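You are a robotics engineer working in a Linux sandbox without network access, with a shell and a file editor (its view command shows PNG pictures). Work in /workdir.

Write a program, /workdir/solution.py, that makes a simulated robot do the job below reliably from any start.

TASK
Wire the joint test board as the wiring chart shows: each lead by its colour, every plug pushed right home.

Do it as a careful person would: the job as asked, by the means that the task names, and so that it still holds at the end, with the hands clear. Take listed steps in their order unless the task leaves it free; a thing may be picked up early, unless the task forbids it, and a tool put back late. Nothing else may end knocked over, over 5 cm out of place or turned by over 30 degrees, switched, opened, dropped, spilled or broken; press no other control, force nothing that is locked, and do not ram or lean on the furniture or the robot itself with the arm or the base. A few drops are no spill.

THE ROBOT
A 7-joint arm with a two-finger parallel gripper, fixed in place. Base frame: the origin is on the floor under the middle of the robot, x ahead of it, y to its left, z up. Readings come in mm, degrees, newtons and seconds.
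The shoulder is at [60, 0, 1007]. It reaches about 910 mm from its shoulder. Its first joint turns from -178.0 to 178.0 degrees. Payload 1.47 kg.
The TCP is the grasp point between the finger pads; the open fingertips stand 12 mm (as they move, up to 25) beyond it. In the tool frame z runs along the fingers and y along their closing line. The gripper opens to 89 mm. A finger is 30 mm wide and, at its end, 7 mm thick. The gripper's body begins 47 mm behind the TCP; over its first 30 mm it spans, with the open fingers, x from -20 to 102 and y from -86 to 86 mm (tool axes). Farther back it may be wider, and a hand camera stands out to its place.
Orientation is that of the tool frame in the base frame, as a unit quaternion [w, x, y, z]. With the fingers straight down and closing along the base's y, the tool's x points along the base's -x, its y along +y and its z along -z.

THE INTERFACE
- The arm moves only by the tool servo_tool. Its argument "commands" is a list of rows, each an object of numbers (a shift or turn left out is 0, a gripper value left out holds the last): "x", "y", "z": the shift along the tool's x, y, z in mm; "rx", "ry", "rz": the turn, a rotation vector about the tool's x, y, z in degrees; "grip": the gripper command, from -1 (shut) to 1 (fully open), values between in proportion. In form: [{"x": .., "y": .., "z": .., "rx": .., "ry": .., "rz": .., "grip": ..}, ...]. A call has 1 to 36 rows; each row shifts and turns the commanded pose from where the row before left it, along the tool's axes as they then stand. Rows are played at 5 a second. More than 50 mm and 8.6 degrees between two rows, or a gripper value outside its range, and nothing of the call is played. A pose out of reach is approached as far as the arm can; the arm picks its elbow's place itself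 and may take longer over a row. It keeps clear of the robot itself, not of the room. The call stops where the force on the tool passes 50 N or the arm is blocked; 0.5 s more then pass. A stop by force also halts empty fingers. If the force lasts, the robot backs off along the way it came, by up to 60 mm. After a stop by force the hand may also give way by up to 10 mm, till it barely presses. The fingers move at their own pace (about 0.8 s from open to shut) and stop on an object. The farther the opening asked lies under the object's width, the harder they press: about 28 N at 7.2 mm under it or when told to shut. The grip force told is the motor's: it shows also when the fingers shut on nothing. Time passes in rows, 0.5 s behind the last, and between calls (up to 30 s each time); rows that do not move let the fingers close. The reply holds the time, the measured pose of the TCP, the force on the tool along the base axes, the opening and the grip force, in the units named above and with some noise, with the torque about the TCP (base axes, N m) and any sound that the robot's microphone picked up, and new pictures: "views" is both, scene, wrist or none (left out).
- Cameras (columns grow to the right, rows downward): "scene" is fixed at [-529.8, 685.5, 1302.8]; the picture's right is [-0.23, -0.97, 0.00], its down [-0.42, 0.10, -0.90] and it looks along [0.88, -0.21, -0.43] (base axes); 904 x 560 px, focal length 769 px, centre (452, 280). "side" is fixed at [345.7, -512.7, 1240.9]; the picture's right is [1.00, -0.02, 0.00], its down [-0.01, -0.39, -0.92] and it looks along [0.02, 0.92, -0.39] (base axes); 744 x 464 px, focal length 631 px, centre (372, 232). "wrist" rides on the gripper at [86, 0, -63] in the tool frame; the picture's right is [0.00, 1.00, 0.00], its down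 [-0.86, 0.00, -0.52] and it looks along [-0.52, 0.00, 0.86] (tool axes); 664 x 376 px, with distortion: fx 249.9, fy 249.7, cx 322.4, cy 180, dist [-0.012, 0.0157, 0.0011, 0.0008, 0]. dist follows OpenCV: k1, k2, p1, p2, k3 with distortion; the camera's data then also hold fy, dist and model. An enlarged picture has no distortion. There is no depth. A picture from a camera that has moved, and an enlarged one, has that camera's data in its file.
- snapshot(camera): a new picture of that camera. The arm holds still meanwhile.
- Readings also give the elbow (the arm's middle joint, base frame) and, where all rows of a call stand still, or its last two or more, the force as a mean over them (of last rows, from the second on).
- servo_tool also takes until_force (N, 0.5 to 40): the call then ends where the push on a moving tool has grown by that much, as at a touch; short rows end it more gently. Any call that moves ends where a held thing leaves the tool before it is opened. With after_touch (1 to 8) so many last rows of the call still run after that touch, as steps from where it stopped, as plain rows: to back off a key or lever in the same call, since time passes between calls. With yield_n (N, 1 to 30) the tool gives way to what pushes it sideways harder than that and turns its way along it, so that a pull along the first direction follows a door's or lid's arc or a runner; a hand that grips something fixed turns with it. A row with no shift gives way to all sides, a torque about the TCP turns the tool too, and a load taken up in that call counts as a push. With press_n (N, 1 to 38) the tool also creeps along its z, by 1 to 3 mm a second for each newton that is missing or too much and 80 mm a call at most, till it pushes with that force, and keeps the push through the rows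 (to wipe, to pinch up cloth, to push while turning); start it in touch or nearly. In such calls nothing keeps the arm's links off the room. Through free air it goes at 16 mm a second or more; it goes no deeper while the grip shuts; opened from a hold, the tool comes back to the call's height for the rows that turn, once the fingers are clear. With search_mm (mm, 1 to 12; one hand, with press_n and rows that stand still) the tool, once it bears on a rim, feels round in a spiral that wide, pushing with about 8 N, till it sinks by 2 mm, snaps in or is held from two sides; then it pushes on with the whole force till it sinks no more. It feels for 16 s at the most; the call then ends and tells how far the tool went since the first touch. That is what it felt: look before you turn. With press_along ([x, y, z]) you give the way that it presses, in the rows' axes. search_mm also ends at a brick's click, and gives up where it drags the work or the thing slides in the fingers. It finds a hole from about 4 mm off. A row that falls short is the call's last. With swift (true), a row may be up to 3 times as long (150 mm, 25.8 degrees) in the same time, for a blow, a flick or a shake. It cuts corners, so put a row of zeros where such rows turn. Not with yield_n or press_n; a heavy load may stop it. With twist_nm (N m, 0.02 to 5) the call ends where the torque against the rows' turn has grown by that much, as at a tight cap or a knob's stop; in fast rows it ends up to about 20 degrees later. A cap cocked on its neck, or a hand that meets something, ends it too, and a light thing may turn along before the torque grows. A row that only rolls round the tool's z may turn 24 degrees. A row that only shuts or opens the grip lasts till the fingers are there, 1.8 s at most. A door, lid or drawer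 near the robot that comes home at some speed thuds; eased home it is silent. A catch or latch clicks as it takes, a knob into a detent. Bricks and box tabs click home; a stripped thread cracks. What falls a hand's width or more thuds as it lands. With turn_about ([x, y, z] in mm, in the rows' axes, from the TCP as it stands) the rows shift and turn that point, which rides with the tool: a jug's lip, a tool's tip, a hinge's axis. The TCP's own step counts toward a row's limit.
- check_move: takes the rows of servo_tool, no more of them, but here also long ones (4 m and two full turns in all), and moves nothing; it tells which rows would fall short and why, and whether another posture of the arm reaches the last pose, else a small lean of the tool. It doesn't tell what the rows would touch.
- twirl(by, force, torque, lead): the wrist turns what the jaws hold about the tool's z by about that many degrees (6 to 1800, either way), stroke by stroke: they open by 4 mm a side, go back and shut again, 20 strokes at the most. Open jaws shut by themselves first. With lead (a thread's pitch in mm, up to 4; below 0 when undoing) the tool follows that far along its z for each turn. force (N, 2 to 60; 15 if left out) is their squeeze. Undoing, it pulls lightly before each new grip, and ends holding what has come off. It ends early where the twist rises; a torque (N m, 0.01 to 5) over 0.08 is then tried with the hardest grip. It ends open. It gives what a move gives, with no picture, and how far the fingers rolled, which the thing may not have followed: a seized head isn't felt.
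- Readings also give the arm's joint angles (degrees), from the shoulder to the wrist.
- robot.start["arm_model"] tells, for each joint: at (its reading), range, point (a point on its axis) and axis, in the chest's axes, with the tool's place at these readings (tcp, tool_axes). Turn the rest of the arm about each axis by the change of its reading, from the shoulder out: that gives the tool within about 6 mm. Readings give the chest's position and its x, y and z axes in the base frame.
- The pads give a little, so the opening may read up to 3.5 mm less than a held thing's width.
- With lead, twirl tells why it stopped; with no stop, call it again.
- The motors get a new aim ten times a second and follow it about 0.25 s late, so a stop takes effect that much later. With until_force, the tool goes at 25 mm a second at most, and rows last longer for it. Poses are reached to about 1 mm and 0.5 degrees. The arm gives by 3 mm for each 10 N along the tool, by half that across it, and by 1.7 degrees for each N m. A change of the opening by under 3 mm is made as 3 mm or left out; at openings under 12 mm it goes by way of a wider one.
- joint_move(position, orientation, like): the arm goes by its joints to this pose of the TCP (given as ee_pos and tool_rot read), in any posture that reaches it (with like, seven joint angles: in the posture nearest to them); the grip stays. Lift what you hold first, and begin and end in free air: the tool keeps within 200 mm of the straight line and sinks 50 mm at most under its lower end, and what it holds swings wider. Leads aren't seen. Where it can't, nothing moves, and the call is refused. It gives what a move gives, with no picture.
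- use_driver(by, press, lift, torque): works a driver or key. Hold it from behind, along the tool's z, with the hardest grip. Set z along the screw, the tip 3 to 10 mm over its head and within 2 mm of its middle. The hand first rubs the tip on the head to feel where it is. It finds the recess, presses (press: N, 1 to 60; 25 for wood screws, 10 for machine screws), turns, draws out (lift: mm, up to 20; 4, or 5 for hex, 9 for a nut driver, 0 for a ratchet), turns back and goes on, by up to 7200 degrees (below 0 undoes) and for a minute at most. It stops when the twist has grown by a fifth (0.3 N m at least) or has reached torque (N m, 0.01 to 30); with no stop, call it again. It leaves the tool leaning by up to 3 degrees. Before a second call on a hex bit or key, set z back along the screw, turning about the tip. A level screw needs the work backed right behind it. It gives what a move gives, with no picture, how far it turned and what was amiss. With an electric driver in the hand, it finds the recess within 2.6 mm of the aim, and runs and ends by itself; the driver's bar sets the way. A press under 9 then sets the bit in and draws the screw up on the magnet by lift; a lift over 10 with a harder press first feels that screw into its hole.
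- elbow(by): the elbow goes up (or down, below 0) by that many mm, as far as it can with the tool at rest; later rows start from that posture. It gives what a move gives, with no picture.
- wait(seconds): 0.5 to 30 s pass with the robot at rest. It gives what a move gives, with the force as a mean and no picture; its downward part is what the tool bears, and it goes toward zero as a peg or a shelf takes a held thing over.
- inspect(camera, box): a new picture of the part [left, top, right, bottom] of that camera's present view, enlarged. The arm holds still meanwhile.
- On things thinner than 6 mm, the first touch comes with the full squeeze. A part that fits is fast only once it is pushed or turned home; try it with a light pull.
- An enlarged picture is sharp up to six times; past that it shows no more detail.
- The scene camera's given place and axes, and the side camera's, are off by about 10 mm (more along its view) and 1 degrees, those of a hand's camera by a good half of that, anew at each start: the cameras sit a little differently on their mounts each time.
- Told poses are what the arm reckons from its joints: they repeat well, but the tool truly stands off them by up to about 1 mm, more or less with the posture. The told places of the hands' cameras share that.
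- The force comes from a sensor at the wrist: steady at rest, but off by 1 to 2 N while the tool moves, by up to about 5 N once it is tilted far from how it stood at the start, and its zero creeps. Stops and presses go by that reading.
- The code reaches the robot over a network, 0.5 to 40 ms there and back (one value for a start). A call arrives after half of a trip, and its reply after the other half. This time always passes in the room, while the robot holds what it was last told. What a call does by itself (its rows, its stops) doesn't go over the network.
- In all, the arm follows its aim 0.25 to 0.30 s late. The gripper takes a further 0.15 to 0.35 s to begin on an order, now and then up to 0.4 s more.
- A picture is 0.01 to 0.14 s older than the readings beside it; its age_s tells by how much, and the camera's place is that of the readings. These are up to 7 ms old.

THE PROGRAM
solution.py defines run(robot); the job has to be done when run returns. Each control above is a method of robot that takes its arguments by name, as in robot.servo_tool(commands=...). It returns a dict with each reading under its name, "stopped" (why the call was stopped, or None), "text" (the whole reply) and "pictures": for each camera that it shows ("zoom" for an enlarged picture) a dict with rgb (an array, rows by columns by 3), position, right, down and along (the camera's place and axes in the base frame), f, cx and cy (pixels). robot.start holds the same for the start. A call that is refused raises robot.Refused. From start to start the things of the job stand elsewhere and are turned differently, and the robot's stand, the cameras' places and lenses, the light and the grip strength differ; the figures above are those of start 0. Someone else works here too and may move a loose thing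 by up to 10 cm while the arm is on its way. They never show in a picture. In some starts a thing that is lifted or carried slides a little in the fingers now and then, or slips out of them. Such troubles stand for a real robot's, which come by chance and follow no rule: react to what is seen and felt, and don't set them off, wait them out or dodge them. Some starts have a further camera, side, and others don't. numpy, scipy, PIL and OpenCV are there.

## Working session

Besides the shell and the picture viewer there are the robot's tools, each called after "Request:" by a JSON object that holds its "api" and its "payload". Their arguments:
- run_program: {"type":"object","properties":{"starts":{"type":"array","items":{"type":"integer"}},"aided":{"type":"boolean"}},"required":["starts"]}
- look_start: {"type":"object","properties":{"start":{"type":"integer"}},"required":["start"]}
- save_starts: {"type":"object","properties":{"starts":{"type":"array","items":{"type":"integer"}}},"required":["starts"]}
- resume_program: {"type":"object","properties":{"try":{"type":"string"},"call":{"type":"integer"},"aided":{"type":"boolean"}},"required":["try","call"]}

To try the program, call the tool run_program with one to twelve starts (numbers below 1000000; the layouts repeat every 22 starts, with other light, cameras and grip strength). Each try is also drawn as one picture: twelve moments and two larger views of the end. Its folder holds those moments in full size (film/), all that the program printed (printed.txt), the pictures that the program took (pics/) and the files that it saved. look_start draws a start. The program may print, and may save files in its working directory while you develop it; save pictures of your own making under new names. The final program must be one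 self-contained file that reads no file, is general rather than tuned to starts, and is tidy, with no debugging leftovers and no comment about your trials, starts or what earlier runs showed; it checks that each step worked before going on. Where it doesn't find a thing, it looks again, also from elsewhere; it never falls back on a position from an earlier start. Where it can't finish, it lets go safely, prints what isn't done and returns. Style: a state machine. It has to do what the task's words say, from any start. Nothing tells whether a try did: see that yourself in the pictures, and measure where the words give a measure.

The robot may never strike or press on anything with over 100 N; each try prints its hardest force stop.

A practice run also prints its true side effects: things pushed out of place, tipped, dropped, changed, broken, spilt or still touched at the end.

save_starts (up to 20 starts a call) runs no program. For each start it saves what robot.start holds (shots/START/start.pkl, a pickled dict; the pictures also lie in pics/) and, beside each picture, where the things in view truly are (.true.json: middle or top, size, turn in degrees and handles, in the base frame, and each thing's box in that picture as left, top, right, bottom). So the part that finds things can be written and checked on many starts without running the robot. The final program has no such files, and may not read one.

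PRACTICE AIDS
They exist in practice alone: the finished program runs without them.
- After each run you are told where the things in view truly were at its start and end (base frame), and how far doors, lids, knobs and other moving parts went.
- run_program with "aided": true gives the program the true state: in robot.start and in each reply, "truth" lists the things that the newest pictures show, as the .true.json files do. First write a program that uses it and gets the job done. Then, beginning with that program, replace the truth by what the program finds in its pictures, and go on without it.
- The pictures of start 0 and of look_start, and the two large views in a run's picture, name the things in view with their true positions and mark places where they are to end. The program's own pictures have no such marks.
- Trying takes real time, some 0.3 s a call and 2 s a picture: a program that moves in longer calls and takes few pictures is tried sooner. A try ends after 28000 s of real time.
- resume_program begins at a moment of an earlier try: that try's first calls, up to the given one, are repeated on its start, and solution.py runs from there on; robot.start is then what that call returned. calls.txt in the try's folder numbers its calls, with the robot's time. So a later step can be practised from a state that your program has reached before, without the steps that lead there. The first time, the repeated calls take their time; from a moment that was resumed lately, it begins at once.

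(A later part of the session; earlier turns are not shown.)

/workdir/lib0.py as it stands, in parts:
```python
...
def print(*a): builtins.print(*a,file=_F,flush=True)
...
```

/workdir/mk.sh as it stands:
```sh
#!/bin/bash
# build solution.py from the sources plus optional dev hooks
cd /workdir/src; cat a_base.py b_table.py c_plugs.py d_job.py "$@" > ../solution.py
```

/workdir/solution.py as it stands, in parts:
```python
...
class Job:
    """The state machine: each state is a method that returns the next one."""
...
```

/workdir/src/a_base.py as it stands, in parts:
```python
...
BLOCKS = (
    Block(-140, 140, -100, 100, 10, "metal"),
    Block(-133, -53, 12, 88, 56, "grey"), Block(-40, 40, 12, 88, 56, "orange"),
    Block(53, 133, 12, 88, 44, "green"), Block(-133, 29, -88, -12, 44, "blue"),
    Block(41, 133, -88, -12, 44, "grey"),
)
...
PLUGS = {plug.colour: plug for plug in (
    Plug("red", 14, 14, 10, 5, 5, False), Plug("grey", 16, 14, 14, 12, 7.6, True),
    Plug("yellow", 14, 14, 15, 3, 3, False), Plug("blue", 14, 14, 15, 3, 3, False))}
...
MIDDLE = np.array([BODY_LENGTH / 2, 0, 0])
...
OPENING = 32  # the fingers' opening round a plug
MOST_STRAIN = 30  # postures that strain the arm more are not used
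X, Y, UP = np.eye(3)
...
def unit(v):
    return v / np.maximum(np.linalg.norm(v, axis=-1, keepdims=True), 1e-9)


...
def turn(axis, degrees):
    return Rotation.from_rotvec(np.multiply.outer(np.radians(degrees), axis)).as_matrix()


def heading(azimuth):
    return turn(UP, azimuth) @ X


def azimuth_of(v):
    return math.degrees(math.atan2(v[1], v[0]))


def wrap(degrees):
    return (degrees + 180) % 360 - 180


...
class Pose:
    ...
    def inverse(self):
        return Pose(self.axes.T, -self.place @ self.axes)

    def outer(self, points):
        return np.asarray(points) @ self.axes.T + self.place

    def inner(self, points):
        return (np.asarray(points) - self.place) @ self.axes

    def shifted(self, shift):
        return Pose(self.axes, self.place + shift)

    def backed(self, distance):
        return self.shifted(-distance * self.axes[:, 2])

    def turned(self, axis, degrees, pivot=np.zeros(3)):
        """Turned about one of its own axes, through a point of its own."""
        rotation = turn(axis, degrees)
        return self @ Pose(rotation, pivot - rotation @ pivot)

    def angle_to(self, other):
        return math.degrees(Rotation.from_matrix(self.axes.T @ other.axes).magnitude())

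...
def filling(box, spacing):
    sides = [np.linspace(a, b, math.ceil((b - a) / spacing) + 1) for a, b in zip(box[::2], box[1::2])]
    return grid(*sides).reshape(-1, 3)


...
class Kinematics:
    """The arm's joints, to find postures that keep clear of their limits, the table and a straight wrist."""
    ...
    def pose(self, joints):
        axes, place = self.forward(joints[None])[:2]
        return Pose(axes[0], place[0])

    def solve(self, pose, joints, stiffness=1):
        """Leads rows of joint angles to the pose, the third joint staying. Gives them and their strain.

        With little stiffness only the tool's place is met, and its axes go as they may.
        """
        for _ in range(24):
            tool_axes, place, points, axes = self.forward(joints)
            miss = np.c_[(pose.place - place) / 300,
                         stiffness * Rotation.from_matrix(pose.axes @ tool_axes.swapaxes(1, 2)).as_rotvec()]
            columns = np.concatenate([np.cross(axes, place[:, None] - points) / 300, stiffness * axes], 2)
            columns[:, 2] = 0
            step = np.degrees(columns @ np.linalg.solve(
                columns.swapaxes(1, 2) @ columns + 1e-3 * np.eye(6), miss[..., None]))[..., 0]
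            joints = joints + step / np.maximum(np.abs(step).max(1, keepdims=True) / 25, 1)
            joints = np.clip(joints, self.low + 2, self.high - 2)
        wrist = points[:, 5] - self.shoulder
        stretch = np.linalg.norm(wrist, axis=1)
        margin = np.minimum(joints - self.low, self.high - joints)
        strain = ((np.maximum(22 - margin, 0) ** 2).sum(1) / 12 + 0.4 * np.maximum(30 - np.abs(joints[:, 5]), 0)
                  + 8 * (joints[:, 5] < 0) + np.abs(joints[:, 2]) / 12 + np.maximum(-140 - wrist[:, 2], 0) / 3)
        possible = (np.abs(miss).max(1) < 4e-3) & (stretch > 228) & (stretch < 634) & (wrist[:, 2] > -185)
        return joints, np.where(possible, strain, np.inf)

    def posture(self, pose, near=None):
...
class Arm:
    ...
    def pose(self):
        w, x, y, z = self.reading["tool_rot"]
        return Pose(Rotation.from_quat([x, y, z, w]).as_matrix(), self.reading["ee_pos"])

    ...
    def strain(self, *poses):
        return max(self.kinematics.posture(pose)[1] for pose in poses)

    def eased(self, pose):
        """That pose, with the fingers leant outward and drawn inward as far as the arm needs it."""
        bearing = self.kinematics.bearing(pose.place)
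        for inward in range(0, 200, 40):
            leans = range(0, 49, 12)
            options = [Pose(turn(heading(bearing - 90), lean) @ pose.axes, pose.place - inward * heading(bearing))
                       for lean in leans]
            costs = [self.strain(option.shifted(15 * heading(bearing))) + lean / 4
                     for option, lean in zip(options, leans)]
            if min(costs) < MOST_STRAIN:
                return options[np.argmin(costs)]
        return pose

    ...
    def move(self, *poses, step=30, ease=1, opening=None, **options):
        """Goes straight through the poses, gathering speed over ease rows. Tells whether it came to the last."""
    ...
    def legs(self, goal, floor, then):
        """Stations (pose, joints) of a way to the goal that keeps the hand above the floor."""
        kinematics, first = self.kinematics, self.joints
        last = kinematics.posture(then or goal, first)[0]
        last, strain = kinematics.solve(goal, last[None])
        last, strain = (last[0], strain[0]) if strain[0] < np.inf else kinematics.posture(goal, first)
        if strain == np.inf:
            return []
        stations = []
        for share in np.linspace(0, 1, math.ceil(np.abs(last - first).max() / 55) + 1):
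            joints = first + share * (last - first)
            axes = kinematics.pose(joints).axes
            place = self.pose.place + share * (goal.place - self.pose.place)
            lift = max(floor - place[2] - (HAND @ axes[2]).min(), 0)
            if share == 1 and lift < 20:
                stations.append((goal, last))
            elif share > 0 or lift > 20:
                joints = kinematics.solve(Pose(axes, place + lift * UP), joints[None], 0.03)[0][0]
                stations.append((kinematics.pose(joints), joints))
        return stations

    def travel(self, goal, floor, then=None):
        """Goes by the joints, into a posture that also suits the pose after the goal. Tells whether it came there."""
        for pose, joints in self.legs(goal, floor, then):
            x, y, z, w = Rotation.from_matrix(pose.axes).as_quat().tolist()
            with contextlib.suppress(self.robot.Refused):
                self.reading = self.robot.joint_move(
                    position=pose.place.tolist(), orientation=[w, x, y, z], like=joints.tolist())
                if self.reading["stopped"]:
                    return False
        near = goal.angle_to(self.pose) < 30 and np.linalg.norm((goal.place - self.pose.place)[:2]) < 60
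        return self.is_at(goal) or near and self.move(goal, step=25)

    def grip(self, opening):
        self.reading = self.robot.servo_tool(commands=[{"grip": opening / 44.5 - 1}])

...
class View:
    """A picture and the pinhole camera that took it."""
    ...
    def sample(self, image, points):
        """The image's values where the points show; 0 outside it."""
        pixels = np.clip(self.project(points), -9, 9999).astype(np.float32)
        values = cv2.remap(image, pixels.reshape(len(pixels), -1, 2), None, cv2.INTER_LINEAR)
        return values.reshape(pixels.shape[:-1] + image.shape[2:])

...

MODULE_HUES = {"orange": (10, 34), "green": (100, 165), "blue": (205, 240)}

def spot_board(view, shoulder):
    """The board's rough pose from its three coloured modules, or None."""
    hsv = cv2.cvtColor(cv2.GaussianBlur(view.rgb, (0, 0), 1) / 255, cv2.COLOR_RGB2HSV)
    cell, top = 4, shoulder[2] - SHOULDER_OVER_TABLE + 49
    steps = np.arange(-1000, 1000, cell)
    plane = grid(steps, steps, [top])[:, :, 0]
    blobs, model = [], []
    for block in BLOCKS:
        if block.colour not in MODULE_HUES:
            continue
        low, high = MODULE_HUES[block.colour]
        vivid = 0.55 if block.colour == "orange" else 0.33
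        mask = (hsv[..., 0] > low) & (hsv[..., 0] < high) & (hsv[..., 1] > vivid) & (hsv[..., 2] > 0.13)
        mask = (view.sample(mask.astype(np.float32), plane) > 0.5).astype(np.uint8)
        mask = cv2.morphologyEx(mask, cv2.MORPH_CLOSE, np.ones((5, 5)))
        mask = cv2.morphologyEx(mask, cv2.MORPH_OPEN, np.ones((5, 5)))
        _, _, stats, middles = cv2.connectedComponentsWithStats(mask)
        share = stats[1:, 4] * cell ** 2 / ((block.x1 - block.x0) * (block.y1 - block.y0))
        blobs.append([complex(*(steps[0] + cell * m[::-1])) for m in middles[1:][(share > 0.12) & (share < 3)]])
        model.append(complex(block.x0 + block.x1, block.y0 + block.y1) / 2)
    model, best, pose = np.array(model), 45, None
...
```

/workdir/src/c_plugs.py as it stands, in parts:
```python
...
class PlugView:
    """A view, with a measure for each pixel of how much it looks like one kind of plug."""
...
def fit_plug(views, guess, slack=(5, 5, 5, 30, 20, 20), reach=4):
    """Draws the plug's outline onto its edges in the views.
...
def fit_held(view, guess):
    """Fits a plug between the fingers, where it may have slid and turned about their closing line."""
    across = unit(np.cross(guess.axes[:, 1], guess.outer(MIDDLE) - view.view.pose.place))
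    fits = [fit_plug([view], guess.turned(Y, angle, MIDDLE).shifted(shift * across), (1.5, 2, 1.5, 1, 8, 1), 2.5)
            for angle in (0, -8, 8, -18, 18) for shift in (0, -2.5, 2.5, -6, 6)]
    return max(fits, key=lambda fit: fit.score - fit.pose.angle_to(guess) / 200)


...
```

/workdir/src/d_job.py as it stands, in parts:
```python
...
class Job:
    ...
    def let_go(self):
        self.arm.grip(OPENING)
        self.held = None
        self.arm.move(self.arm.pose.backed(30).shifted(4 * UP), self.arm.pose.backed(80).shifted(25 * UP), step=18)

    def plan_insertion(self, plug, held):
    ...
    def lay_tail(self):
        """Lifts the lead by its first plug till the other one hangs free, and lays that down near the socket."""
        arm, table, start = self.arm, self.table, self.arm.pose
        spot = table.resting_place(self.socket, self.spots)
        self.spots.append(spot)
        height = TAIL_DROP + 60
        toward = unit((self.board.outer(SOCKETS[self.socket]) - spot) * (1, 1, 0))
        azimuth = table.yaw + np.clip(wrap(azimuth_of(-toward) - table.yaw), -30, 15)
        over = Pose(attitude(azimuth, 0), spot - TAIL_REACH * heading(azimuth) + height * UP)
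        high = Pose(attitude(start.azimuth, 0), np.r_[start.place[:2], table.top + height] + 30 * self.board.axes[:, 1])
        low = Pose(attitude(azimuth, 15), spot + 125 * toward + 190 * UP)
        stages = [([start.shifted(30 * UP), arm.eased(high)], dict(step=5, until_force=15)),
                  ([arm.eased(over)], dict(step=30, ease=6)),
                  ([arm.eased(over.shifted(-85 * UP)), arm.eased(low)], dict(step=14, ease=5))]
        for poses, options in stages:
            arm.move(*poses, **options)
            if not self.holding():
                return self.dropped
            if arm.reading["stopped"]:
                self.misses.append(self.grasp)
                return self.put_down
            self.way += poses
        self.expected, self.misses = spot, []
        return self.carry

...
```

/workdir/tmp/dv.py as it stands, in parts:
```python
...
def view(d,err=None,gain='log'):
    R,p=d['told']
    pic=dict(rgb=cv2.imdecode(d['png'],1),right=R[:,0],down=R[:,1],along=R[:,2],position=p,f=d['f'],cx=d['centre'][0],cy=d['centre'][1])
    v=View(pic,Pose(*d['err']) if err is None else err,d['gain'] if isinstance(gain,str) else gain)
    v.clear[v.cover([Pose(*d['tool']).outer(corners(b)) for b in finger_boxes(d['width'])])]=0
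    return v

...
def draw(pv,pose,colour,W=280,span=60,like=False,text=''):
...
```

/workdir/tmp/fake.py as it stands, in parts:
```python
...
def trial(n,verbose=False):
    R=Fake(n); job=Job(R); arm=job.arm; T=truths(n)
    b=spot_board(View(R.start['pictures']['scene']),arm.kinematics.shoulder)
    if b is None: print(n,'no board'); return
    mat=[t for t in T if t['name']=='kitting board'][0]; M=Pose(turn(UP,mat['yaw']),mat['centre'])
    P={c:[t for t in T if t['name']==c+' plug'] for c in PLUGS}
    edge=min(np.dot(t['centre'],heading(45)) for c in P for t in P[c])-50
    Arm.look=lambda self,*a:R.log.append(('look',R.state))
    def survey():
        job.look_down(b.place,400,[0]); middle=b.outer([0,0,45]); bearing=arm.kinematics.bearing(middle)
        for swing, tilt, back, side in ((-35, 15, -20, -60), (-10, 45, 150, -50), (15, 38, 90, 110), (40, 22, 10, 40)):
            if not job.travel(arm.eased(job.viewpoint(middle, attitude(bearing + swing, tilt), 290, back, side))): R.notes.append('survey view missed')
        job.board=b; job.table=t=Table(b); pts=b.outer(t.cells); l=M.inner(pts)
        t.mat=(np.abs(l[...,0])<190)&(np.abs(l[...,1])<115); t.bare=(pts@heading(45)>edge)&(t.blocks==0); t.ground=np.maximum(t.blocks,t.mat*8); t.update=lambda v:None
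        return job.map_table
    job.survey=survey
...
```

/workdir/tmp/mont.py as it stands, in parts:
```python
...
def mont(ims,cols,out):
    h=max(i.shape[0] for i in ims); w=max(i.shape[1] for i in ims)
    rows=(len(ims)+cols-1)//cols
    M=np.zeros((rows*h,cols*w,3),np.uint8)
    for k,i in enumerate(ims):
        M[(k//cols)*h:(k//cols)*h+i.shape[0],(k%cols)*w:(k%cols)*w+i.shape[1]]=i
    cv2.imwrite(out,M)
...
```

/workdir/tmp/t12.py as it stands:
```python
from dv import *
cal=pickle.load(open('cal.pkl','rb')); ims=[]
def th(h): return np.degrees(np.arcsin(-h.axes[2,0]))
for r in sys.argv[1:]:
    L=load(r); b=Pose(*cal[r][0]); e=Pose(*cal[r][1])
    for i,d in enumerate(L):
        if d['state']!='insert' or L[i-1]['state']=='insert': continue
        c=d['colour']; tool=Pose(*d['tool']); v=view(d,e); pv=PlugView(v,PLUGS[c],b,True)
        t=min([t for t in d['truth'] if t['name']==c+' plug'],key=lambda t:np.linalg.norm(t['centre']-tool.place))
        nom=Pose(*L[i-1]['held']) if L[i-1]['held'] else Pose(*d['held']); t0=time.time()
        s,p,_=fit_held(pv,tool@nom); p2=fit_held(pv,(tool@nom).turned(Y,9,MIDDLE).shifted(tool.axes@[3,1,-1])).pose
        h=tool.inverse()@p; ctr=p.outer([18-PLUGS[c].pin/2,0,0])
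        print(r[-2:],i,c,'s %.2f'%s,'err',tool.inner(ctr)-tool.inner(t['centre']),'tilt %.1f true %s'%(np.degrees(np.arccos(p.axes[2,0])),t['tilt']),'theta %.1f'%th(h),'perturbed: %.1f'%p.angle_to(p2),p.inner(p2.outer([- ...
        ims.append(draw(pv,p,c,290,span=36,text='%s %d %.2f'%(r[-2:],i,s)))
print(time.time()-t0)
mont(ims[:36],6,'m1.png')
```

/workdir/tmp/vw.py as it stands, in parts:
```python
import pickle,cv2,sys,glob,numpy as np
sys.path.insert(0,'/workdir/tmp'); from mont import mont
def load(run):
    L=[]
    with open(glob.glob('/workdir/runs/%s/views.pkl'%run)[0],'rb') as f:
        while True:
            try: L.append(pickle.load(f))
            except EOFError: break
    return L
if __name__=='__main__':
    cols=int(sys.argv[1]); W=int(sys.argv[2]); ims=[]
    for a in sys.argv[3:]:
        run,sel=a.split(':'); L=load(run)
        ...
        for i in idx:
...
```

```bash
cd /workdir && python3 - <<'E'
p='src/a_base.py'; s=open(p).read()
s=s.replace('''        strain = ((np.maximum(22 - margin, 0) ** 2).sum(1) / 12 + 0.4 * np.maximum(30 - np.abs(joints[:, 5]), 0)
                  + 8 * (joints[:, 5] < 0) + np.abs(joints[:, 2]) / 12 + np.maximum(-140 - wrist[:, 2], 0) / 3)
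        possible = (np.abs(miss).max(1) < 4e-3) & (stretch > 228) & (stretch < 634) & (wrist[:, 2] > -185)
''','''        strain = ((np.maximum(22 - margin, 0) ** 2).sum(1) / 12 + 0.4 * np.maximum(30 - np.abs(joints[:, 5]), 0)
                  + 8 * (joints[:, 5] < 0) + np.abs(joints[:, 2]) / 12 + np.maximum(-140 - wrist[:, 2], 0) / 3
                  + np.maximum(np.abs(stretch - 433) - 175, 0) / 3)
        possible = (np.abs(miss).max(1) < 4e-3) & (stretch > 228) & (stretch < 638) & (wrist[:, 2] > -185)
''')
s=s.replace('''        """That pose, with the fingers leant outward and drawn inward as far as the arm needs it."""
        bearing = self.kinematics.bearing(pose.place)
        for inward in range(0, 200, 40):
            leans = range(0, 49, 12)
            options = [Pose(turn(heading(bearing - 90), lean) @ pose.axes, pose.place - inward * heading(bearing))
                       for lean in leans]
            costs = [self.strain(option.shifted(15 * heading(bearing))) + lean / 4
                     for option, lean in zip(options, leans)]
''','''        """That pose, with the fingers leant outward or inward, and shifted so, as far as the arm needs it."""
        bearing, leans = self.kinematics.bearing(pose.place), range(-24, 49, 12)
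        for shift in (0, -40, 40, -80, -120, -160):
            options = [Pose(turn(heading(bearing - 90), lean) @ pose.axes, pose.place + shift * heading(bearing))
                       for lean in leans]
            costs = [self.strain(option) + abs(lean) / 3 for option, lean in zip(options, leans)]
''')
s=s.replace('''                joints = kinematics.solve(Pose(axes, place + lift * UP), joints[None], 0.03)[0][0]
                stations.append((kinematics.pose(joints), joints))
''','''                station = Pose(axes, place + lift * UP)
                if kinematics.solve(station, joints[None], 0.03)[1][0] == np.inf:
                    station = self.eased(station)
                joints = kinematics.solve(station, joints[None], 0.03)[0][0]
                stations.append((kinematics.pose(joints), joints))
''')
s=s.replace("near = goal.angle_to(self.pose) < 30 and np.linalg.norm((goal.place - self.pose.place)[:2]) < 60","near = goal.angle_to(self.pose) < 52 and np.linalg.norm((goal.place - self.pose.place)[:2]) < 90")
open(p,'w').write(s)
p='src/d_job.py'; s=open(p).read()
s=s.replace('''        self.arm.grip(OPENING)
        self.held = None
        self.arm.move(self.arm.pose.backed(30).shifted(4 * UP), self.arm.pose.backed(80).shifted(25 * UP), step=18)
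''','''        """Opens the fingers and draws them out from under the cable."""
        arm, self.held = self.arm, None
        arm.grip(OPENING)
        ends = [arm.pose.backed(distance).shifted(distance / 5 * UP) for distance in (100, 70, 45)]
        arm.move(next((end for end in ends if arm.strain(end) < MOST_STRAIN), ends[-1]), step=16)
''')
s=s.replace('''        azimuth = table.yaw + np.clip(wrap(azimuth_of(-toward) - table.yaw), -30, 15)
''','''        bearing = arm.kinematics.bearing(spot + 125 * toward)
        azimuth = table.yaw + np.clip(wrap(azimuth_of(-toward) - table.yaw), -30, 15)
        azimuth = bearing + np.clip(wrap(azimuth - bearing), -135, 135)
''')
open(p,'w').write(s)
p='tmp/fake.py'; s=open(p).read()
s=s.replace("    Arm.look=","    b=b.shifted(heading(45)*(edge+195-b.place@heading(45)))\n    Arm.look=")
open(p,'w').write(s)
E
cd tmp && timeout 550 python3 fake.py v 0 2 12 21 2>&1 | cut -c1-480
```

```text
0 yaw -29 r 638 t 328 legs 89 cpu 9 r g5 th28 spot[  22 -154] sw-15 J6=40 | r g1 th28 sw45 J6=36 | g g5 th28 spot[  76 -154] sw0 J6=28 | g g3 th28 sw0 J6=19 | y g5 th28 spot[ 130 -154] sw-15 J6=33 | y g1 th28 sw30 J6=40 | b g5 th28 spot[ 244 -146] sw-15 J6=29 | b g2 th28 sw60 J6=65
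2 yaw -49 r 757 t 328 legs 86 cpu 9 r g13 th20 spot[  22 -154] sw-15 J6=55 | r g2 th28 sw60 J6=35 | g g7 th28 spot[  76 -154] sw-0 J6=31 | g g2 th28 sw-0 J6=30 | y g9 th24 spot[ 130 -154] sw-15 J6=46 | y g0 th28 sw-0 J6=26 | b g22 th11 spot[ 256 -126] sw-15 J6=66 | b g2 th28 sw60 J6=49
12 yaw -72 r 654 t 344 legs 95 cpu 8 r g5 th28 spot[  22 -154] sw0 J6=72 | r g2 th28 sw45 J6=26 | g g4 th28 spot[  68 -154] sw0 J6=70 | g g1 th28 sw0 J6=60 | y g4 th28 spot[ -70 -198] sw30 J6=41 | y g0 th28 sw0 J6=65 | b g4 th28 spot[272 -20] sw0 J6=65 | b g3 th28 sw75 J6=39
21 yaw -61 r 690 t 327 legs 85 cpu 8 r g4 th28 spot[  22 -154] sw0 J6=58 | r g3 th28 sw15 J6=34 | g g4 th28 spot[  70 -154] sw0 J6=56 | g g1 th28 sw0 J6=46 | y g4 th28 spot[-102 -178] sw15 J6=41 | y g0 th28 sw0 J6=51 | b g4 th28 spot[274 -70] sw0 J6=50 | b g2 th28 sw60 J6=30
```

```bash
cd /workdir/tmp && python3 - <<'E'
p='fake.py'; s=open(p).read()
s=s.replace("    b=b.shifted(heading(45)*(edge+195-b.place@heading(45)))\n","    b=b.shifted(heading(45)*25); edge=b.place@heading(45)-195\n")
open(p,'w').write(s)
E
(timeout 550 python3 fake.py q 0 1 3 4 5 6 7 8 9 10 2>&1 | cut -c1-200 > f1.txt &  timeout 550 python3 fake.py q 11 13 14 15 16 17 18 19 20 2>&1 | cut -c1-200 > f2.txt; wait; cat f1.txt f2.txt)
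```

```text
0 yaw -29 r 563 t 333 legs 92 cpu 9 
     find leg strain 3 d 97 J[ 69. -37.  33. 157. -44.  39.  71.]
     insert servo strain inf jump 7 J[ 117.  -30.  -50.  167. -134.   48.  135.]
1 yaw -42 r 657 t 326 legs 86 cpu 9 
3 yaw -46 r 655 t 327 legs 87 cpu 9 
4 yaw -69 r 650 t 347 legs 97 cpu 9 
5 yaw -45 r 589 t 334 legs 91 cpu 9 
6 yaw -43 r 632 t 333 legs 91 cpu 9 
7 yaw -61 r 598 t 328 legs 86 cpu 8 
Traceback (most recent call last):
  File "/workdir/tmp/fake.py", line 74, in <module>
    for n in sys.argv[2:]: trial(int(n),sys.argv[1]=='v')
                           ~~~~~^^^^^^^^^^^^^^^^^^^^^^^^^
  File "/workdir/tmp/fake.py", line 38, in trial
    mat=[t for t in T if t['name']=='kitting board'][0]; M=Pose(turn(UP,mat['yaw']),mat['centre'])
        ~~~~~~~~~~~~~~~~~~~~~~~~~~~~~~~~~~~~~~~~~~~~^^^
IndexError: list index out of range
11 yaw -34 r 641 t 331 legs 90 cpu 9 
     insert servo strain inf jump 4 J[ 78.   9.   0. 166.  23. -57.  -2.]
     find leg strain inf d 20 J[ 79. -11.   0. 166.  31. -41. -13.]
13 yaw -50 r 603 t 328 legs 88 cpu 9 
Traceback (most recent call last):
  File "/workdir/tmp/fake.py", line 74, in <module>
    for n in sys.argv[2:]: trial(int(n),sys.argv[1]=='v')
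                           ~~~~~^^^^^^^^^^^^^^^^^^^^^^^^^
  File "/workdir/tmp/fake.py", line 38, in trial
    mat=[t for t in T if t['name']=='kitting board'][0]; M=Pose(turn(UP,mat['yaw']),mat['centre'])
        ~~~~~~~~~~~~~~~~~~~~~~~~~~~~~~~~~~~~~~~~~~~~^^^
IndexError: list index out of range
```

```bash
cd /workdir/tmp && cat > t15.py <<'E'
from dv import *
cal=pickle.load(open('cal.pkl','rb'))
def th(h): return np.degrees(np.arcsin(-h.axes[2,0]))
def allfits(view,guess,angles):
    across = unit(np.cross(guess.axes[:, 1], guess.outer(MIDDLE) - view.view.pose.place))
    return [fit_plug([view], guess.turned(Y, angle, MIDDLE).shifted(shift * across), (1.5, 2, 1.5, 1, 8, 1), 2.5) for angle in angles for shift in (0, -2.5, 2.5, -6, 6)]
for r in sys.argv[1:]:
    L=load(r); b=Pose(*cal[r][0]); e=Pose(*cal[r][1])
    for i,d in enumerate(L):
        if d['state']!='insert' or L[i-1]['state']=='insert': continue
        c=d['colour']; tool=Pose(*d['tool']); v=view(d,e); pv=PlugView(v,PLUGS[c],b,True)
        nom=Pose(*L[i-1]['held']) if L[i-1]['held'] else Pose(*d['held'])
        s,p,_=fit_held(pv,tool@nom)
        F=allfits(pv,p.turned(Y,9,MIDDLE).shifted(tool.axes@[3,1,-1]),(0,-8,8,-18,18))
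        t0=th(tool.inverse()@p); out={}
        for f in F:
            k=round((th(tool.inverse()@f.pose)-t0)/4)*4
            if f.score>out.get(k,(0,))[0]: out[k]=(f.score,np.linalg.norm(f.pose.outer([-14,0,0])-p.outer([-14,0,0])))
        print(r[-2:],i,c[0],'s %.2f nom %.0f th %.0f'%(s,th(nom),t0),' '.join('%+d:%.2f(%.0f)'%(k,*v) for k,v in sorted(out.items(),key=lambda kv:-kv[1][0])[:4]))
E
python3 t15.py 012_start0 012_start2 012_start12 012_start21 2>&1 | cut -c1-150
```

```text
t0 10 r s 0.99 nom 24 th 20 +0:0.98(2) +28:0.83(20) -20:0.80(16) +12:0.76(4)
t0 15 r s 0.99 nom 24 th 22 +0:0.99(1) +20:0.82(6) -24:0.80(17) +4:0.75(3)
t0 20 g s 0.83 nom 24 th 20 +0:0.84(1) -4:0.78(5) +24:0.72(16) -8:0.66(5)
t0 28 g s 0.81 nom 24 th 22 +0:0.80(2) -8:0.71(6) -4:0.70(3) +24:0.68(15)
t0 33 b s 0.96 nom 24 th 14 +0:0.95(1) -24:0.73(16) +24:0.71(13) +4:0.71(3)
t0 40 b s 0.98 nom 24 th 21 +0:0.98(2) +20:0.82(15) -12:0.80(9) +16:0.78(13)
t0 45 y s 0.99 nom 24 th 20 +0:0.98(2) +4:0.77(2) +24:0.76(16) -16:0.75(13)
Traceback (most recent call last):
  File "/workdir/tmp/t15.py", line 8, in <module>
    L=load(r); b=Pose(*cal[r][0]); e=Pose(*cal[r][1])
                       ~~~^^^
KeyError: '012_start2'
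```

```bash
cd /workdir/tmp && cat > t16.py <<'E'
from dv import *
for n in range(22):
    st=pickle.load(open(f'/workdir/shots/{n}/start.pkl','rb')); k=Kinematics(st)
    b=spot_board(View(st['pictures']['scene']),k.shoulder); print(n,None if b is None else (b.place.round(),round(azimuth_of(b.axes[:,0]))),end='; ')
print()
cal=pickle.load(open('cal.pkl','rb'))
for r in cal:
    L=load(r); B=Pose(*cal[r][0])
    for i,d in enumerate(L):
        if d['state']=='survey':
            b=spot_board(view(d,None,None),k.shoulder); print(r[-2:],i,None if b is None else (B.inner(b.place).round(),round(B.angle_to(b))),end='; ')
    print()
E
python3 t16.py
```

```text
0 (array([207., 499., 750.]), -29); 1 (array([174., 611., 750.]), -42); 2 (array([298., 581., 750.]), -49); 3 (array([246., 582., 750.]), -46); 4 (array([203., 594., 750.]), -69); 5 (array([236., 514., 750.]), -45); 6 (array([262., 549., 750.]), -43); 7 (array([308., 484., 750.]), -61); 8 (array([305., 593., 750.]), -36); 9 (array([257., 518., 750.]), -60); 10 (array([331., 555., 750.]), -42); 11 (array([367., 495., 750.]), -34); 12 (array([118., 586., 750.]), -72); 13 (array([186., 550., 750.]), -50); 14 (array([291., 599., 750.]), -50); 15 (array([156., 476., 750.]), -47); 16 (array([311., 519., 750.]), -36); 17 (array([300., 528., 750.]), -50); 18 (array([284., 639., 750.]), -36); 19 (array([208., 630., 750.]), -43); 20 (array([268., 573., 750.]), -67); 21 (array([209., 667., 750.]), -61); 
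t0 0 (array([ 4., -5., -1.]), 4); t0 1 (array([-4., -2., -1.]), 3); t0 2 (array([-5., -6., -1.]), 1); t0 3 None; t0 4 (array([ 6., -4., -1.]), 6); 
12 0 None; 12 1 None; 12 2 None; 12 3 (array([-7., -5., -0.]), 1); 12 4 (array([-5.,  6., -0.]), 0); 12 5 (array([-5.,  1., -0.]), 1); 12 6 None; 12 7 (array([-5., -7., -0.]), 5); 
21 0 None; 21 1 None; 21 2 None; 21 3 (array([-1., -8., -0.]), 1); 21 4 (array([-1.,  2., -0.]), 1); 21 5 (array([-1., -3., -0.]), 0); 21 6 None; 
```

```bash
cd /workdir/tmp && python3 t15.py 012_start12 012_start21 2>&1 | cut -c1-150; cat > t17.py <<'E'
from dv import *
cal=pickle.load(open('cal.pkl','rb')); ims=[]
for r in cal:
    L=load(r); B=Pose(*cal[r][0])
    for i,d in enumerate(L):
        if d['state']=='survey' and i in (0,1,3,6):
            v=view(d,Pose(*cal[r][1]),None); hsv=cv2.cvtColor(cv2.GaussianBlur(v.rgb,(0,0),1)/255,cv2.COLOR_RGB2HSV); o=[]
            for b in BLOCKS:
                if b.colour in MODULE_HUES:
                    p=B.outer(filling((b.x0+4,b.x1-4,b.y0+4,b.y1-4,b.top,b.top),4)); h=v.sample(hsv,p[None])[0]
                    o.append('%s h%.0f s%.2f v%.2f'%(b.colour[0],*np.median(h,0)))
            print(r[-2:],i,o,v.gain.round(2)); ims.append(cv2.resize(np.clip(v.rgb,0,255).astype(np.uint8)[...,::-1],(440,250)))
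mont(ims,4,'m1.png')
E
python3 t17.py
```

```text
12 13 r s 0.99 nom 24 th 23 +0:0.99(2) +16:0.80(5) -20:0.78(14) +20:0.70(15)
12 18 r s 0.96 nom 24 th 22 +0:0.96(2) -20:0.79(14) +20:0.78(14) +24:0.76(20)
12 26 g s 0.81 nom 24 th 23 +0:0.82(1) -4:0.75(3) +20:0.69(15) +24:0.63(17)
12 56 b s 0.94 nom 24 th 18 +0:0.93(1) -16:0.79(12) +28:0.78(18) +8:0.76(5)
12 61 b s 0.90 nom 24 th 24 +0:0.91(2) +24:0.72(20) -20:0.70(15) +20:0.70(15)
12 66 y s 0.98 nom 24 th 18 +0:0.98(2) +28:0.83(18) -20:0.75(13) +8:0.75(6)
12 71 y s 0.96 nom 24 th 23 +0:0.98(2) +20:0.84(14) +12:0.76(11) +24:0.75(19)
21 12 r s 0.99 nom 24 th 24 +0:0.99(2) -16:0.87(11) +28:0.87(16) +8:0.81(3)
21 17 r s 0.99 nom 24 th 22 +0:0.98(2) -12:0.89(9) +12:0.84(4) +8:0.81(4)
21 22 g s 0.79 nom 24 th 24 +0:0.77(1) +28:0.70(20) +16:0.67(12) +12:0.64(11)
21 34 g s 0.81 nom 27 th 34 +0:0.81(2) +8:0.71(5) -8:0.67(5) +36:0.66(26)
21 39 b s 0.97 nom 24 th 23 +0:0.96(2) -12:0.87(10) +12:0.83(4) +20:0.82(14)
21 73 y s 0.98 nom 24 th 23 +0:0.98(2) -12:0.89(9) +20:0.83(13) +28:0.80(19)
21 83 y s 0.99 nom 24 th 22 +0:0.98(2) -12:0.89(10) +20:0.82(14) +16:0.80(5)
21 91 y s 0.75 nom 24 th 24 -16:0.79(8) +16:0.78(7) +32:0.77(19) +12:0.74(5)
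t0 0 ['o h18 s0.60 v0.55', 'g h139 s0.32 v0.34', 'b h220 s0.43 v0.41'] [1. 1. 1.]
t0 1 ['o h19 s0.62 v0.55', 'g h138 s0.30 v0.31', 'b h219 s0.51 v0.35'] [0.9 0.9 0.9]
t0 3 ['o h19 s0.65 v0.55', 'g h139 s0.28 v0.35', 'b h220 s0.45 v0.39'] [0.9 0.9 0.9]
12 0 ['o h18 s0.59 v0.55', 'g h137 s0.29 v0.34', 'b h221 s0.40 v0.41'] [0.8 0.8 0.8]
12 1 ['o h19 s0.64 v0.56', 'g h137 s0.28 v0.37', 'b h220 s0.46 v0.40'] [0.8 0.8 0.9]
12 3 ['o h21 s0.74 v0.55', 'g h138 s0.38 v0.32', 'b h220 s0.45 v0.39'] [0.8 0.8 0.9]
12 6 ['o h19 s0.61 v0.54', 'g h136 s0.26 v0.34', 'b h220 s0.45 v0.38'] [0.8 0.8 0.9]
21 0 ['o h19 s0.57 v0.56', 'g h138 s0.30 v0.35', 'b h220 s0.40 v0.42'] [0.8 0.8 0.8]
21 1 ['o h19 s0.63 v0.57', 'g h137 s0.27 v0.38', 'b h220 s0.46 v0.41'] [1. 1. 1.]
21 3 ['o h22 s0.76 v0.58', 'g h139 s0.41 v0.34', 'b h219 s0.52 v0.41'] [0.9 0.9 0.9]
21 6 ['o h18 s0.59 v0.56', 'g h137 s0.25 v0.37', 'b h220 s0.47 v0.39'] [0.8 0.8 0.8]
```

View /workdir/tmp/m1.png

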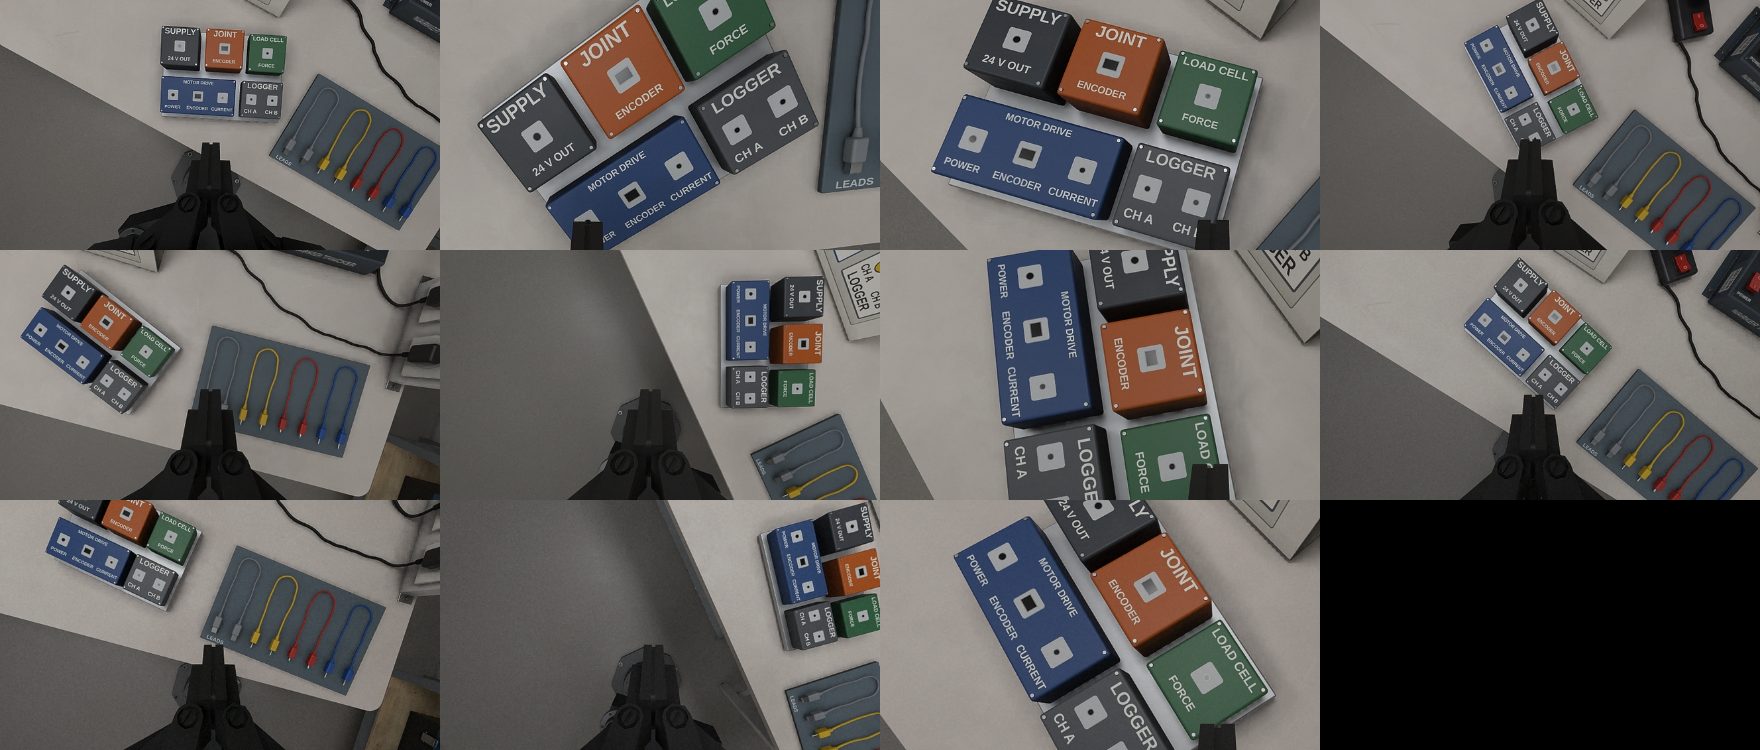

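```bash
cd /workdir && python3 - <<'E'
p='src/a_base.py'; s=open(p).read()
s=s.replace('''MODULE_HUES = {"orange": (10, 34), "green": (100, 165), "blue": (205, 240)}''','''# The range of each module's hue, and its least saturation.
MODULE_COLOURS = {"orange": (10, 34, 0.48), "green": (100, 170, 0.16), "blue": (208, 240, 0.31)}''')
s=s.replace('''        if block.colour not in MODULE_HUES:
            continue
        low, high = MODULE_HUES[block.colour]
        vivid = 0.55 if block.colour == "orange" else 0.33
''','''        if block.colour not in MODULE_COLOURS:
            continue
        low, high, vivid = MODULE_COLOURS[block.colour]
''')
open(p,'w').write(s)
p='src/c_plugs.py'; s=open(p).read()
s=s.replace("fit.pose.angle_to(guess) / 200","fit.pose.angle_to(guess) / 300")
open(p,'w').write(s)
E
cat > src/dev_log.py <<'E'


# ---- DEV logging
import pickle, time, builtins, traceback
_F = open('dbg.txt', 'a')
def log(*a): builtins.print(*a, file=_F, flush=True)
_P = open('views.pkl', 'ab')
np.set_printoptions(precision=1, suppress=True, linewidth=200)
JOB = None
def _extra(r): return [l[:110] for l in r['text'].split('\n') if l.split(':')[0] not in ('time_s','ee_pos','tool_rot','wrist_force','wrist_torque','width','grip_force','joint angles','elbow','chest position','chest axes',"joints allow a turn about the tool's z of",'mean force')]
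def _truth(colour=None):
    return [t for t in JOB.arm.reading.get('truth', []) if t['name'].endswith(' plug') and (colour is None or t['name'] == colour + ' plug')]
def _b(p): return (JOB.board.inner(p) if JOB.board else np.array(p)).round().astype(int).tolist()
def _tl(): return [(_b(t['centre']), t.get('yaw'), t.get('tilt')) for t in _truth(JOB.colour)] if JOB.colour else ''
NCALL = [0]
class _Robot:
    def __init__(s, r): s._r = r; s.start = r.start; s.Refused = r.Refused
    def __getattr__(s, name):
        f = getattr(s._r, name)
        def g(**k):
            NCALL[0] += 1
            try: d = f(**k)
            except s.Refused as e:
                log('    #%d REFUSED' % NCALL[0], name, str(e)[:200], np.round(k.get('like', []))); raise
            if name in ('inspect', 'snapshot'): return d
            JOB.arm.reading = d
            tag = {'joint_move': 'leg', 'servo_tool': 'press' if 'press_n' in k else 'grip' if list(k.get('commands', [{}])[0]) == ['grip'] else 'move'}.get(name, name)
            J = np.round(d['joint angles']).astype(int); p = JOB.arm.pose
            off = ' OFF%d' % np.abs(J - k['like']).max() if 'like' in k and np.abs(J - k['like']).max() > 25 else ''
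            log('    #%d' % NCALL[0], tag + off, d['time_s'], _b(d['ee_pos']), 'az%.0f t%.0f' % (wrap(p.azimuth - (JOB.table.yaw if JOB.table else 0)), np.degrees(np.arcsin(p.axes[2, 0]))), 'J', J.tolist(), 'F%.0f' % np.linalg.norm(d['wrist_force']), 'w', d['width'], _extra(d) or '', _tl())
            return d
        return g
_look = Arm.look
NPIC = [0]
def look(self, target=None, span=None):
    v = _look(self, target, span)
    raw = np.clip(np.rint(v.rgb / v.gain), 0, 255).astype(np.uint8)
    pz = lambda p: None if p is None else (p.axes, p.place)
    pickle.dump(dict(n=NPIC[0], state=JOB.state_name, colour=JOB.colour, socket=JOB.socket, png=cv2.imencode('.png', raw)[1], told=pz(v.told), f=v.focal, centre=v.centre, gain=v.gain,
        err=pz(self.mount_error), tool=pz(self.pose), width=self.width, truth=_truth(), target=target, span=span, board=pz(JOB.board), held=pz(JOB.held), plug=pz(JOB.grasp and JOB.grasp.frame), kind=JOB.plug and tuple(JOB.plug),
        seated={k: (tuple(p.plug), pz(p.pose)) for k, p in JOB.seated.items()}, time=self.reading['time_s']), _P); _P.flush()
    log('    look', NPIC[0], span); NPIC[0] += 1
    return v
Arm.look = look
def _pl(p):
    q = JOB.board.inverse() @ p
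    return '%s az%.0f lean%.0f roll%.0f' % (_b(p.outer([11, 0, 0])), azimuth_of(q.axes[:, 0]), np.degrees(np.arcsin(q.axes[2, 0])), np.degrees(np.arctan2(q.axes[2, 1], -q.axes[2, 2])))
def _th(h): return np.degrees(np.arcsin(-h.axes[2, 0]))
def _spy(name, show, owner=None):
    f = getattr(owner, name) if owner else globals()[name]
    def g(*a, **k):
        r = f(*a, **k); log('   >', name, show(r, *a)); return r
    setattr(owner, name, g) if owner else globals().__setitem__(name, g)
_spy('find_plugs', lambda r, *a: ['%.2f %s' % (f.score, _pl(f.pose)) for f in r])
_spy('fit_nearby', lambda r, v, g: 'alone %.2f %s | joint %s' % (r.score, _pl(r.pose), _pl(g)))
_spy('fit_held', lambda r, v, g: '%.2f theta %.0f from %.0f' % (r.score, _th(JOB.arm.pose.inverse() @ r.pose), _th(JOB.arm.pose.inverse() @ g)) + ' tip moved %s' % (JOB.arm.pose.inner(r.pose.outer([-12, 0, 0])) - JOB.arm.pose.inner(g.outer([-12, 0, 0]))))
_spy('looks_home', lambda r, v, s, b: '%s %s' % (s.plug.colour, r))
_spy('plan_grasp', lambda r, *a: r and 'cost %.0f w%d %s theta %.0f depth %.1f' % (r.cost, r.plug.width, _pl(r.frame), _th(r.tool.inverse() @ r.frame), (r.frame.inner(r.tool.outer([15, 0, 25]))[2] - r.plug.height / 2 + .7)), Job)
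_spy('look_closer', lambda r, j: '%s views %d' % (r, len(j.views)), Job)
_spy('sight_socket', lambda r, j, t: r and 'shift %s swing %.0f' % (j.board.inner(r.place) - j.board.inner(t.place), wrap(r.azimuth - j.table.yaw - 90)), Job)
_spy('resting_place', lambda r, *a: _b(r), Table)
def run(robot):
    global JOB
    self = JOB = Job(_Robot(robot))
    state = self.survey; trace = []
    if 'RESUME' in globals(): state = RESUME(self)
    while state:
        self.state_name = state.__name__
        t = time.process_time()
        log('##', state.__name__, self.colour, self.socket, self.arm.reading['time_s'])
        nxt = state()
        if time.process_time() - t > 5: log('  cpu %.1f' % (time.process_time() - t))
        if state.__name__ == 'survey' and self.board: log('board', self.board.place, round(self.table.yaw, 2), 'err', self.arm.mount_error.place, Rotation.from_matrix(self.arm.mount_error.axes).as_rotvec(degrees=True))
        if state.__name__ == 'map_table': cv2.imwrite('map.png', (np.dstack([self.table.bare, self.table.mat, self.table.blocks > 0]) * 255).astype(np.uint8).transpose(1, 0, 2)[::-1])
        if state.__name__ in ('put_down', 'dropped', 'unplug', 'survey') or state.__name__ in ('pick', 'check') and nxt.__name__ == 'choose': trace.append('%s:%s@%.0f' % (state.__name__, self.colour, self.arm.reading['time_s']))
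        state = nxt
    builtins.print('t', self.arm.reading['time_s'], *trace)
E
./mk.sh dev_log.py; cd tmp; sed -i 's/MODULE_HUES/MODULE_COLOURS/' t17.py; python3 t16.py; python3 t12.py 012_start0 012_start12 012_start21 | sed 's/.*perturbed/p/' | tr '\n' ' '; python3 -m pyflakes ../solution.py 2>&1 | head
```

```text
0 (array([211., 504., 750.]), -24); 1 (array([177., 613., 750.]), -40); 2 (array([301., 583., 750.]), -46); 3 (array([249., 584., 750.]), -43); 4 (array([208., 595., 750.]), -64); 5 (array([240., 516., 750.]), -41); 6 (array([265., 550., 750.]), -40); 7 (array([312., 484., 750.]), -59); 8 (array([306., 593., 750.]), -35); 9 (array([259., 518., 750.]), -59); 10 (array([334., 556., 750.]), -40); 11 (array([363., 497., 750.]), -34); 12 (array([123., 585., 750.]), -70); 13 (array([187., 553., 750.]), -46); 14 (array([295., 601., 750.]), -47); 15 (array([155., 477., 750.]), -45); 16 (array([314., 524., 750.]), -30); 17 (array([301., 528., 750.]), -49); 18 (array([284., 639., 750.]), -36); 19 (array([209., 630., 750.]), -42); 20 (array([272., 573., 750.]), -64); 21 (array([212., 668., 750.]), -59); 
t0 0 (array([-1., -4., -1.]), 0); t0 1 (array([-4., -2., -1.]), 3); t0 2 (array([-5., -6., -1.]), 1); t0 3 (array([ 3., -2., -1.]), 0); t0 4 (array([-0., -1., -1.]), 0); 
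12 0 (array([-7.,  1., -0.]), 0); 12 1 (array([-6.,  4., -0.]), 1); 12 2 None; 12 3 (array([-6., -3., -0.]), 1); 12 4 (array([-5.,  6., -0.]), 1); 12 5 (array([-4.,  1., -0.]), 1); 12 6 (array([-9., -4., -0.]), 2); 12 7 (array([-5., -7., -0.]), 4); 
21 0 (array([-2., -1., -0.]), 0); 21 1 (array([-0., -2., -0.]), 0); 21 2 None; 21 3 (array([-1., -7., -0.]), 1); 21 4 (array([-1.,  1., -0.]), 1); 21 5 (array([-1., -3., -0.]), 0); 21 6 (array([ 0., -1., -0.]), 1); 
p: 0.5 [ 1.6  0.1 -0.5] p: 21.7 [ 6.5  0.6 13.5] p: 12.7 [2.3 2.5 0.9] p: 30.2 [10.3  2.  18.2] p: 26.3 [2.4 0.3 7.7] p: 0.8 [ 2.2 -0.2 -0.6] p: 0.5 [ 1.7  0.  -0.6] p: 0.3 [ 1.2  0.  -0.4] p: 0.5 [ 1.7 -0.1 -0.4] p: 0.4 [ 1.4  0.  -0.4] p: 0.5 [ 1.5  0.  -0.5] p: 0.6 [ 1.6  0.1 -0.3] p: 0.5 [ 1.6  0.1 -0.6] p: 0.6 [ 1.7  0.  -0.3] p: 0.5 [ 1.6  0.  -0.3] p: 0.5 [ 1.7  0.  -0.4] p: 18.5 [2.1 1.1 1. ] p: 0.4 [ 2.   0.  -0.2] p: 0.7 [ 2.1  0.1 -0.4] p: 0.5 [ 1.8  0.  -0.4] p: 0.7 [ 2.1  0.  -0.5] p: 25.6 [ 8.  -0.2 15.2] 1.3328876495361328 
python3.13: No module named pyflakes
```

```bash
cd /workdir && python3 - <<'E'
p='src/c_plugs.py'; s=open(p).read()
s=s.replace("for angle in (0, -8, 8, -18, 18) for shift in (0, -2.5, 2.5, -6, 6)]","for angle in range(-24, 19, 6) for shift in range(-8, 9, 2)]")
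open(p,'w').write(s)
E
./mk.sh dev_log.py; cd tmp;  python3 t12.py 012_start0 012_start12 012_start21 | sed 's/.*theta/th/' | tr '\n' ' '
```

```text
th 20.0 perturbed: 0.6 [ 1.7 -0.  -0.5] th 21.8 perturbed: 15.9 [1.6 0.  4.6] th 19.7 perturbed: 25.1 [ 8.4  1.3 15.2] th 21.8 perturbed: 30.2 [10.3  2.  18.2] th 14.1 perturbed: 26.3 [2.4 0.3 7.7] th 21.3 perturbed: 0.8 [ 2.2 -0.2 -0.6] th 20.0 perturbed: 0.7 [ 1.9 -0.  -0.6] th 23.4 perturbed: 0.4 [ 1.2  0.  -0.4] th 21.7 perturbed: 0.6 [ 1.8 -0.1 -0.4] th 23.4 perturbed: 0.4 [ 1.4  0.  -0.4] th 18.4 perturbed: 0.4 [ 1.3  0.1 -0.5] th 24.5 perturbed: 0.6 [ 1.5  0.1 -0.3] th 18.5 perturbed: 0.6 [ 1.5  0.  -0.4] th 22.7 perturbed: 0.4 [ 1.7 -0.  -0.5] th 23.7 perturbed: 0.6 [ 1.6  0.  -0.3] th 21.9 perturbed: 0.5 [ 1.7  0.  -0.4] th 37.2 perturbed: 0.0 [ 2. -0. -0.] th 33.6 perturbed: 0.3 [ 1.8  0.1 -0.2] th 22.6 perturbed: 0.7 [ 2.1  0.1 -0.4] th 22.9 perturbed: 0.5 [ 1.7  0.  -0.3] th 21.7 perturbed: 0.7 [ 2.1  0.  -0.5] th 18.2 perturbed: 19.5 [2.7 0.7 5.5] 3.3342974185943604 
```

```bash
cd /workdir/tmp && cat > t18.py <<'E'
from dv import *
cal=pickle.load(open('cal.pkl','rb')); ims=[]
def th(h): return np.degrees(np.arcsin(-h.axes[2,0]))
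for r,i in (('012_start21',22),('012_start0',20),('012_start0',15)):
    L=load(r); b=Pose(*cal[r][0]); e=Pose(*cal[r][1]); d=L[i]
    c=d['colour']; tool=Pose(*d['tool']); v=view(d,e); pv=PlugView(v,PLUGS[c],b,True)
    guess=tool@Pose(*d['held']); across = unit(np.cross(guess.axes[:, 1], guess.outer(MIDDLE) - v.pose.place))
    F=[fit_plug([pv], guess.turned(Y, angle, MIDDLE).shifted(shift * across+l*guess.axes[:,1]), (1.5, 2, 1.5, 1, 8, 1), 2.5) for angle in range(-24,19,6) for shift in range(-8,9,2) for l in (-1.5,0,1.5)]
    seen=[]
    for f in sorted(F,key=lambda f:-f.score):
        t=th(tool.inverse()@f.pose)
        if all(abs(t-u)>5 for u in seen) and len(seen)<3:
            seen.append(t); ims.append(draw(pv,f.pose,c,420,span=42,text='%.2f th %.0f y %.1f'%(f.score,t,tool.inner(f.pose.outer(MIDDLE))[1])))
    ims.append(draw(pv,guess,c,420,span=42,like=True))
mont(ims,4,'m1.png')
E
python3 t18.py
```

```text
(no output)
```

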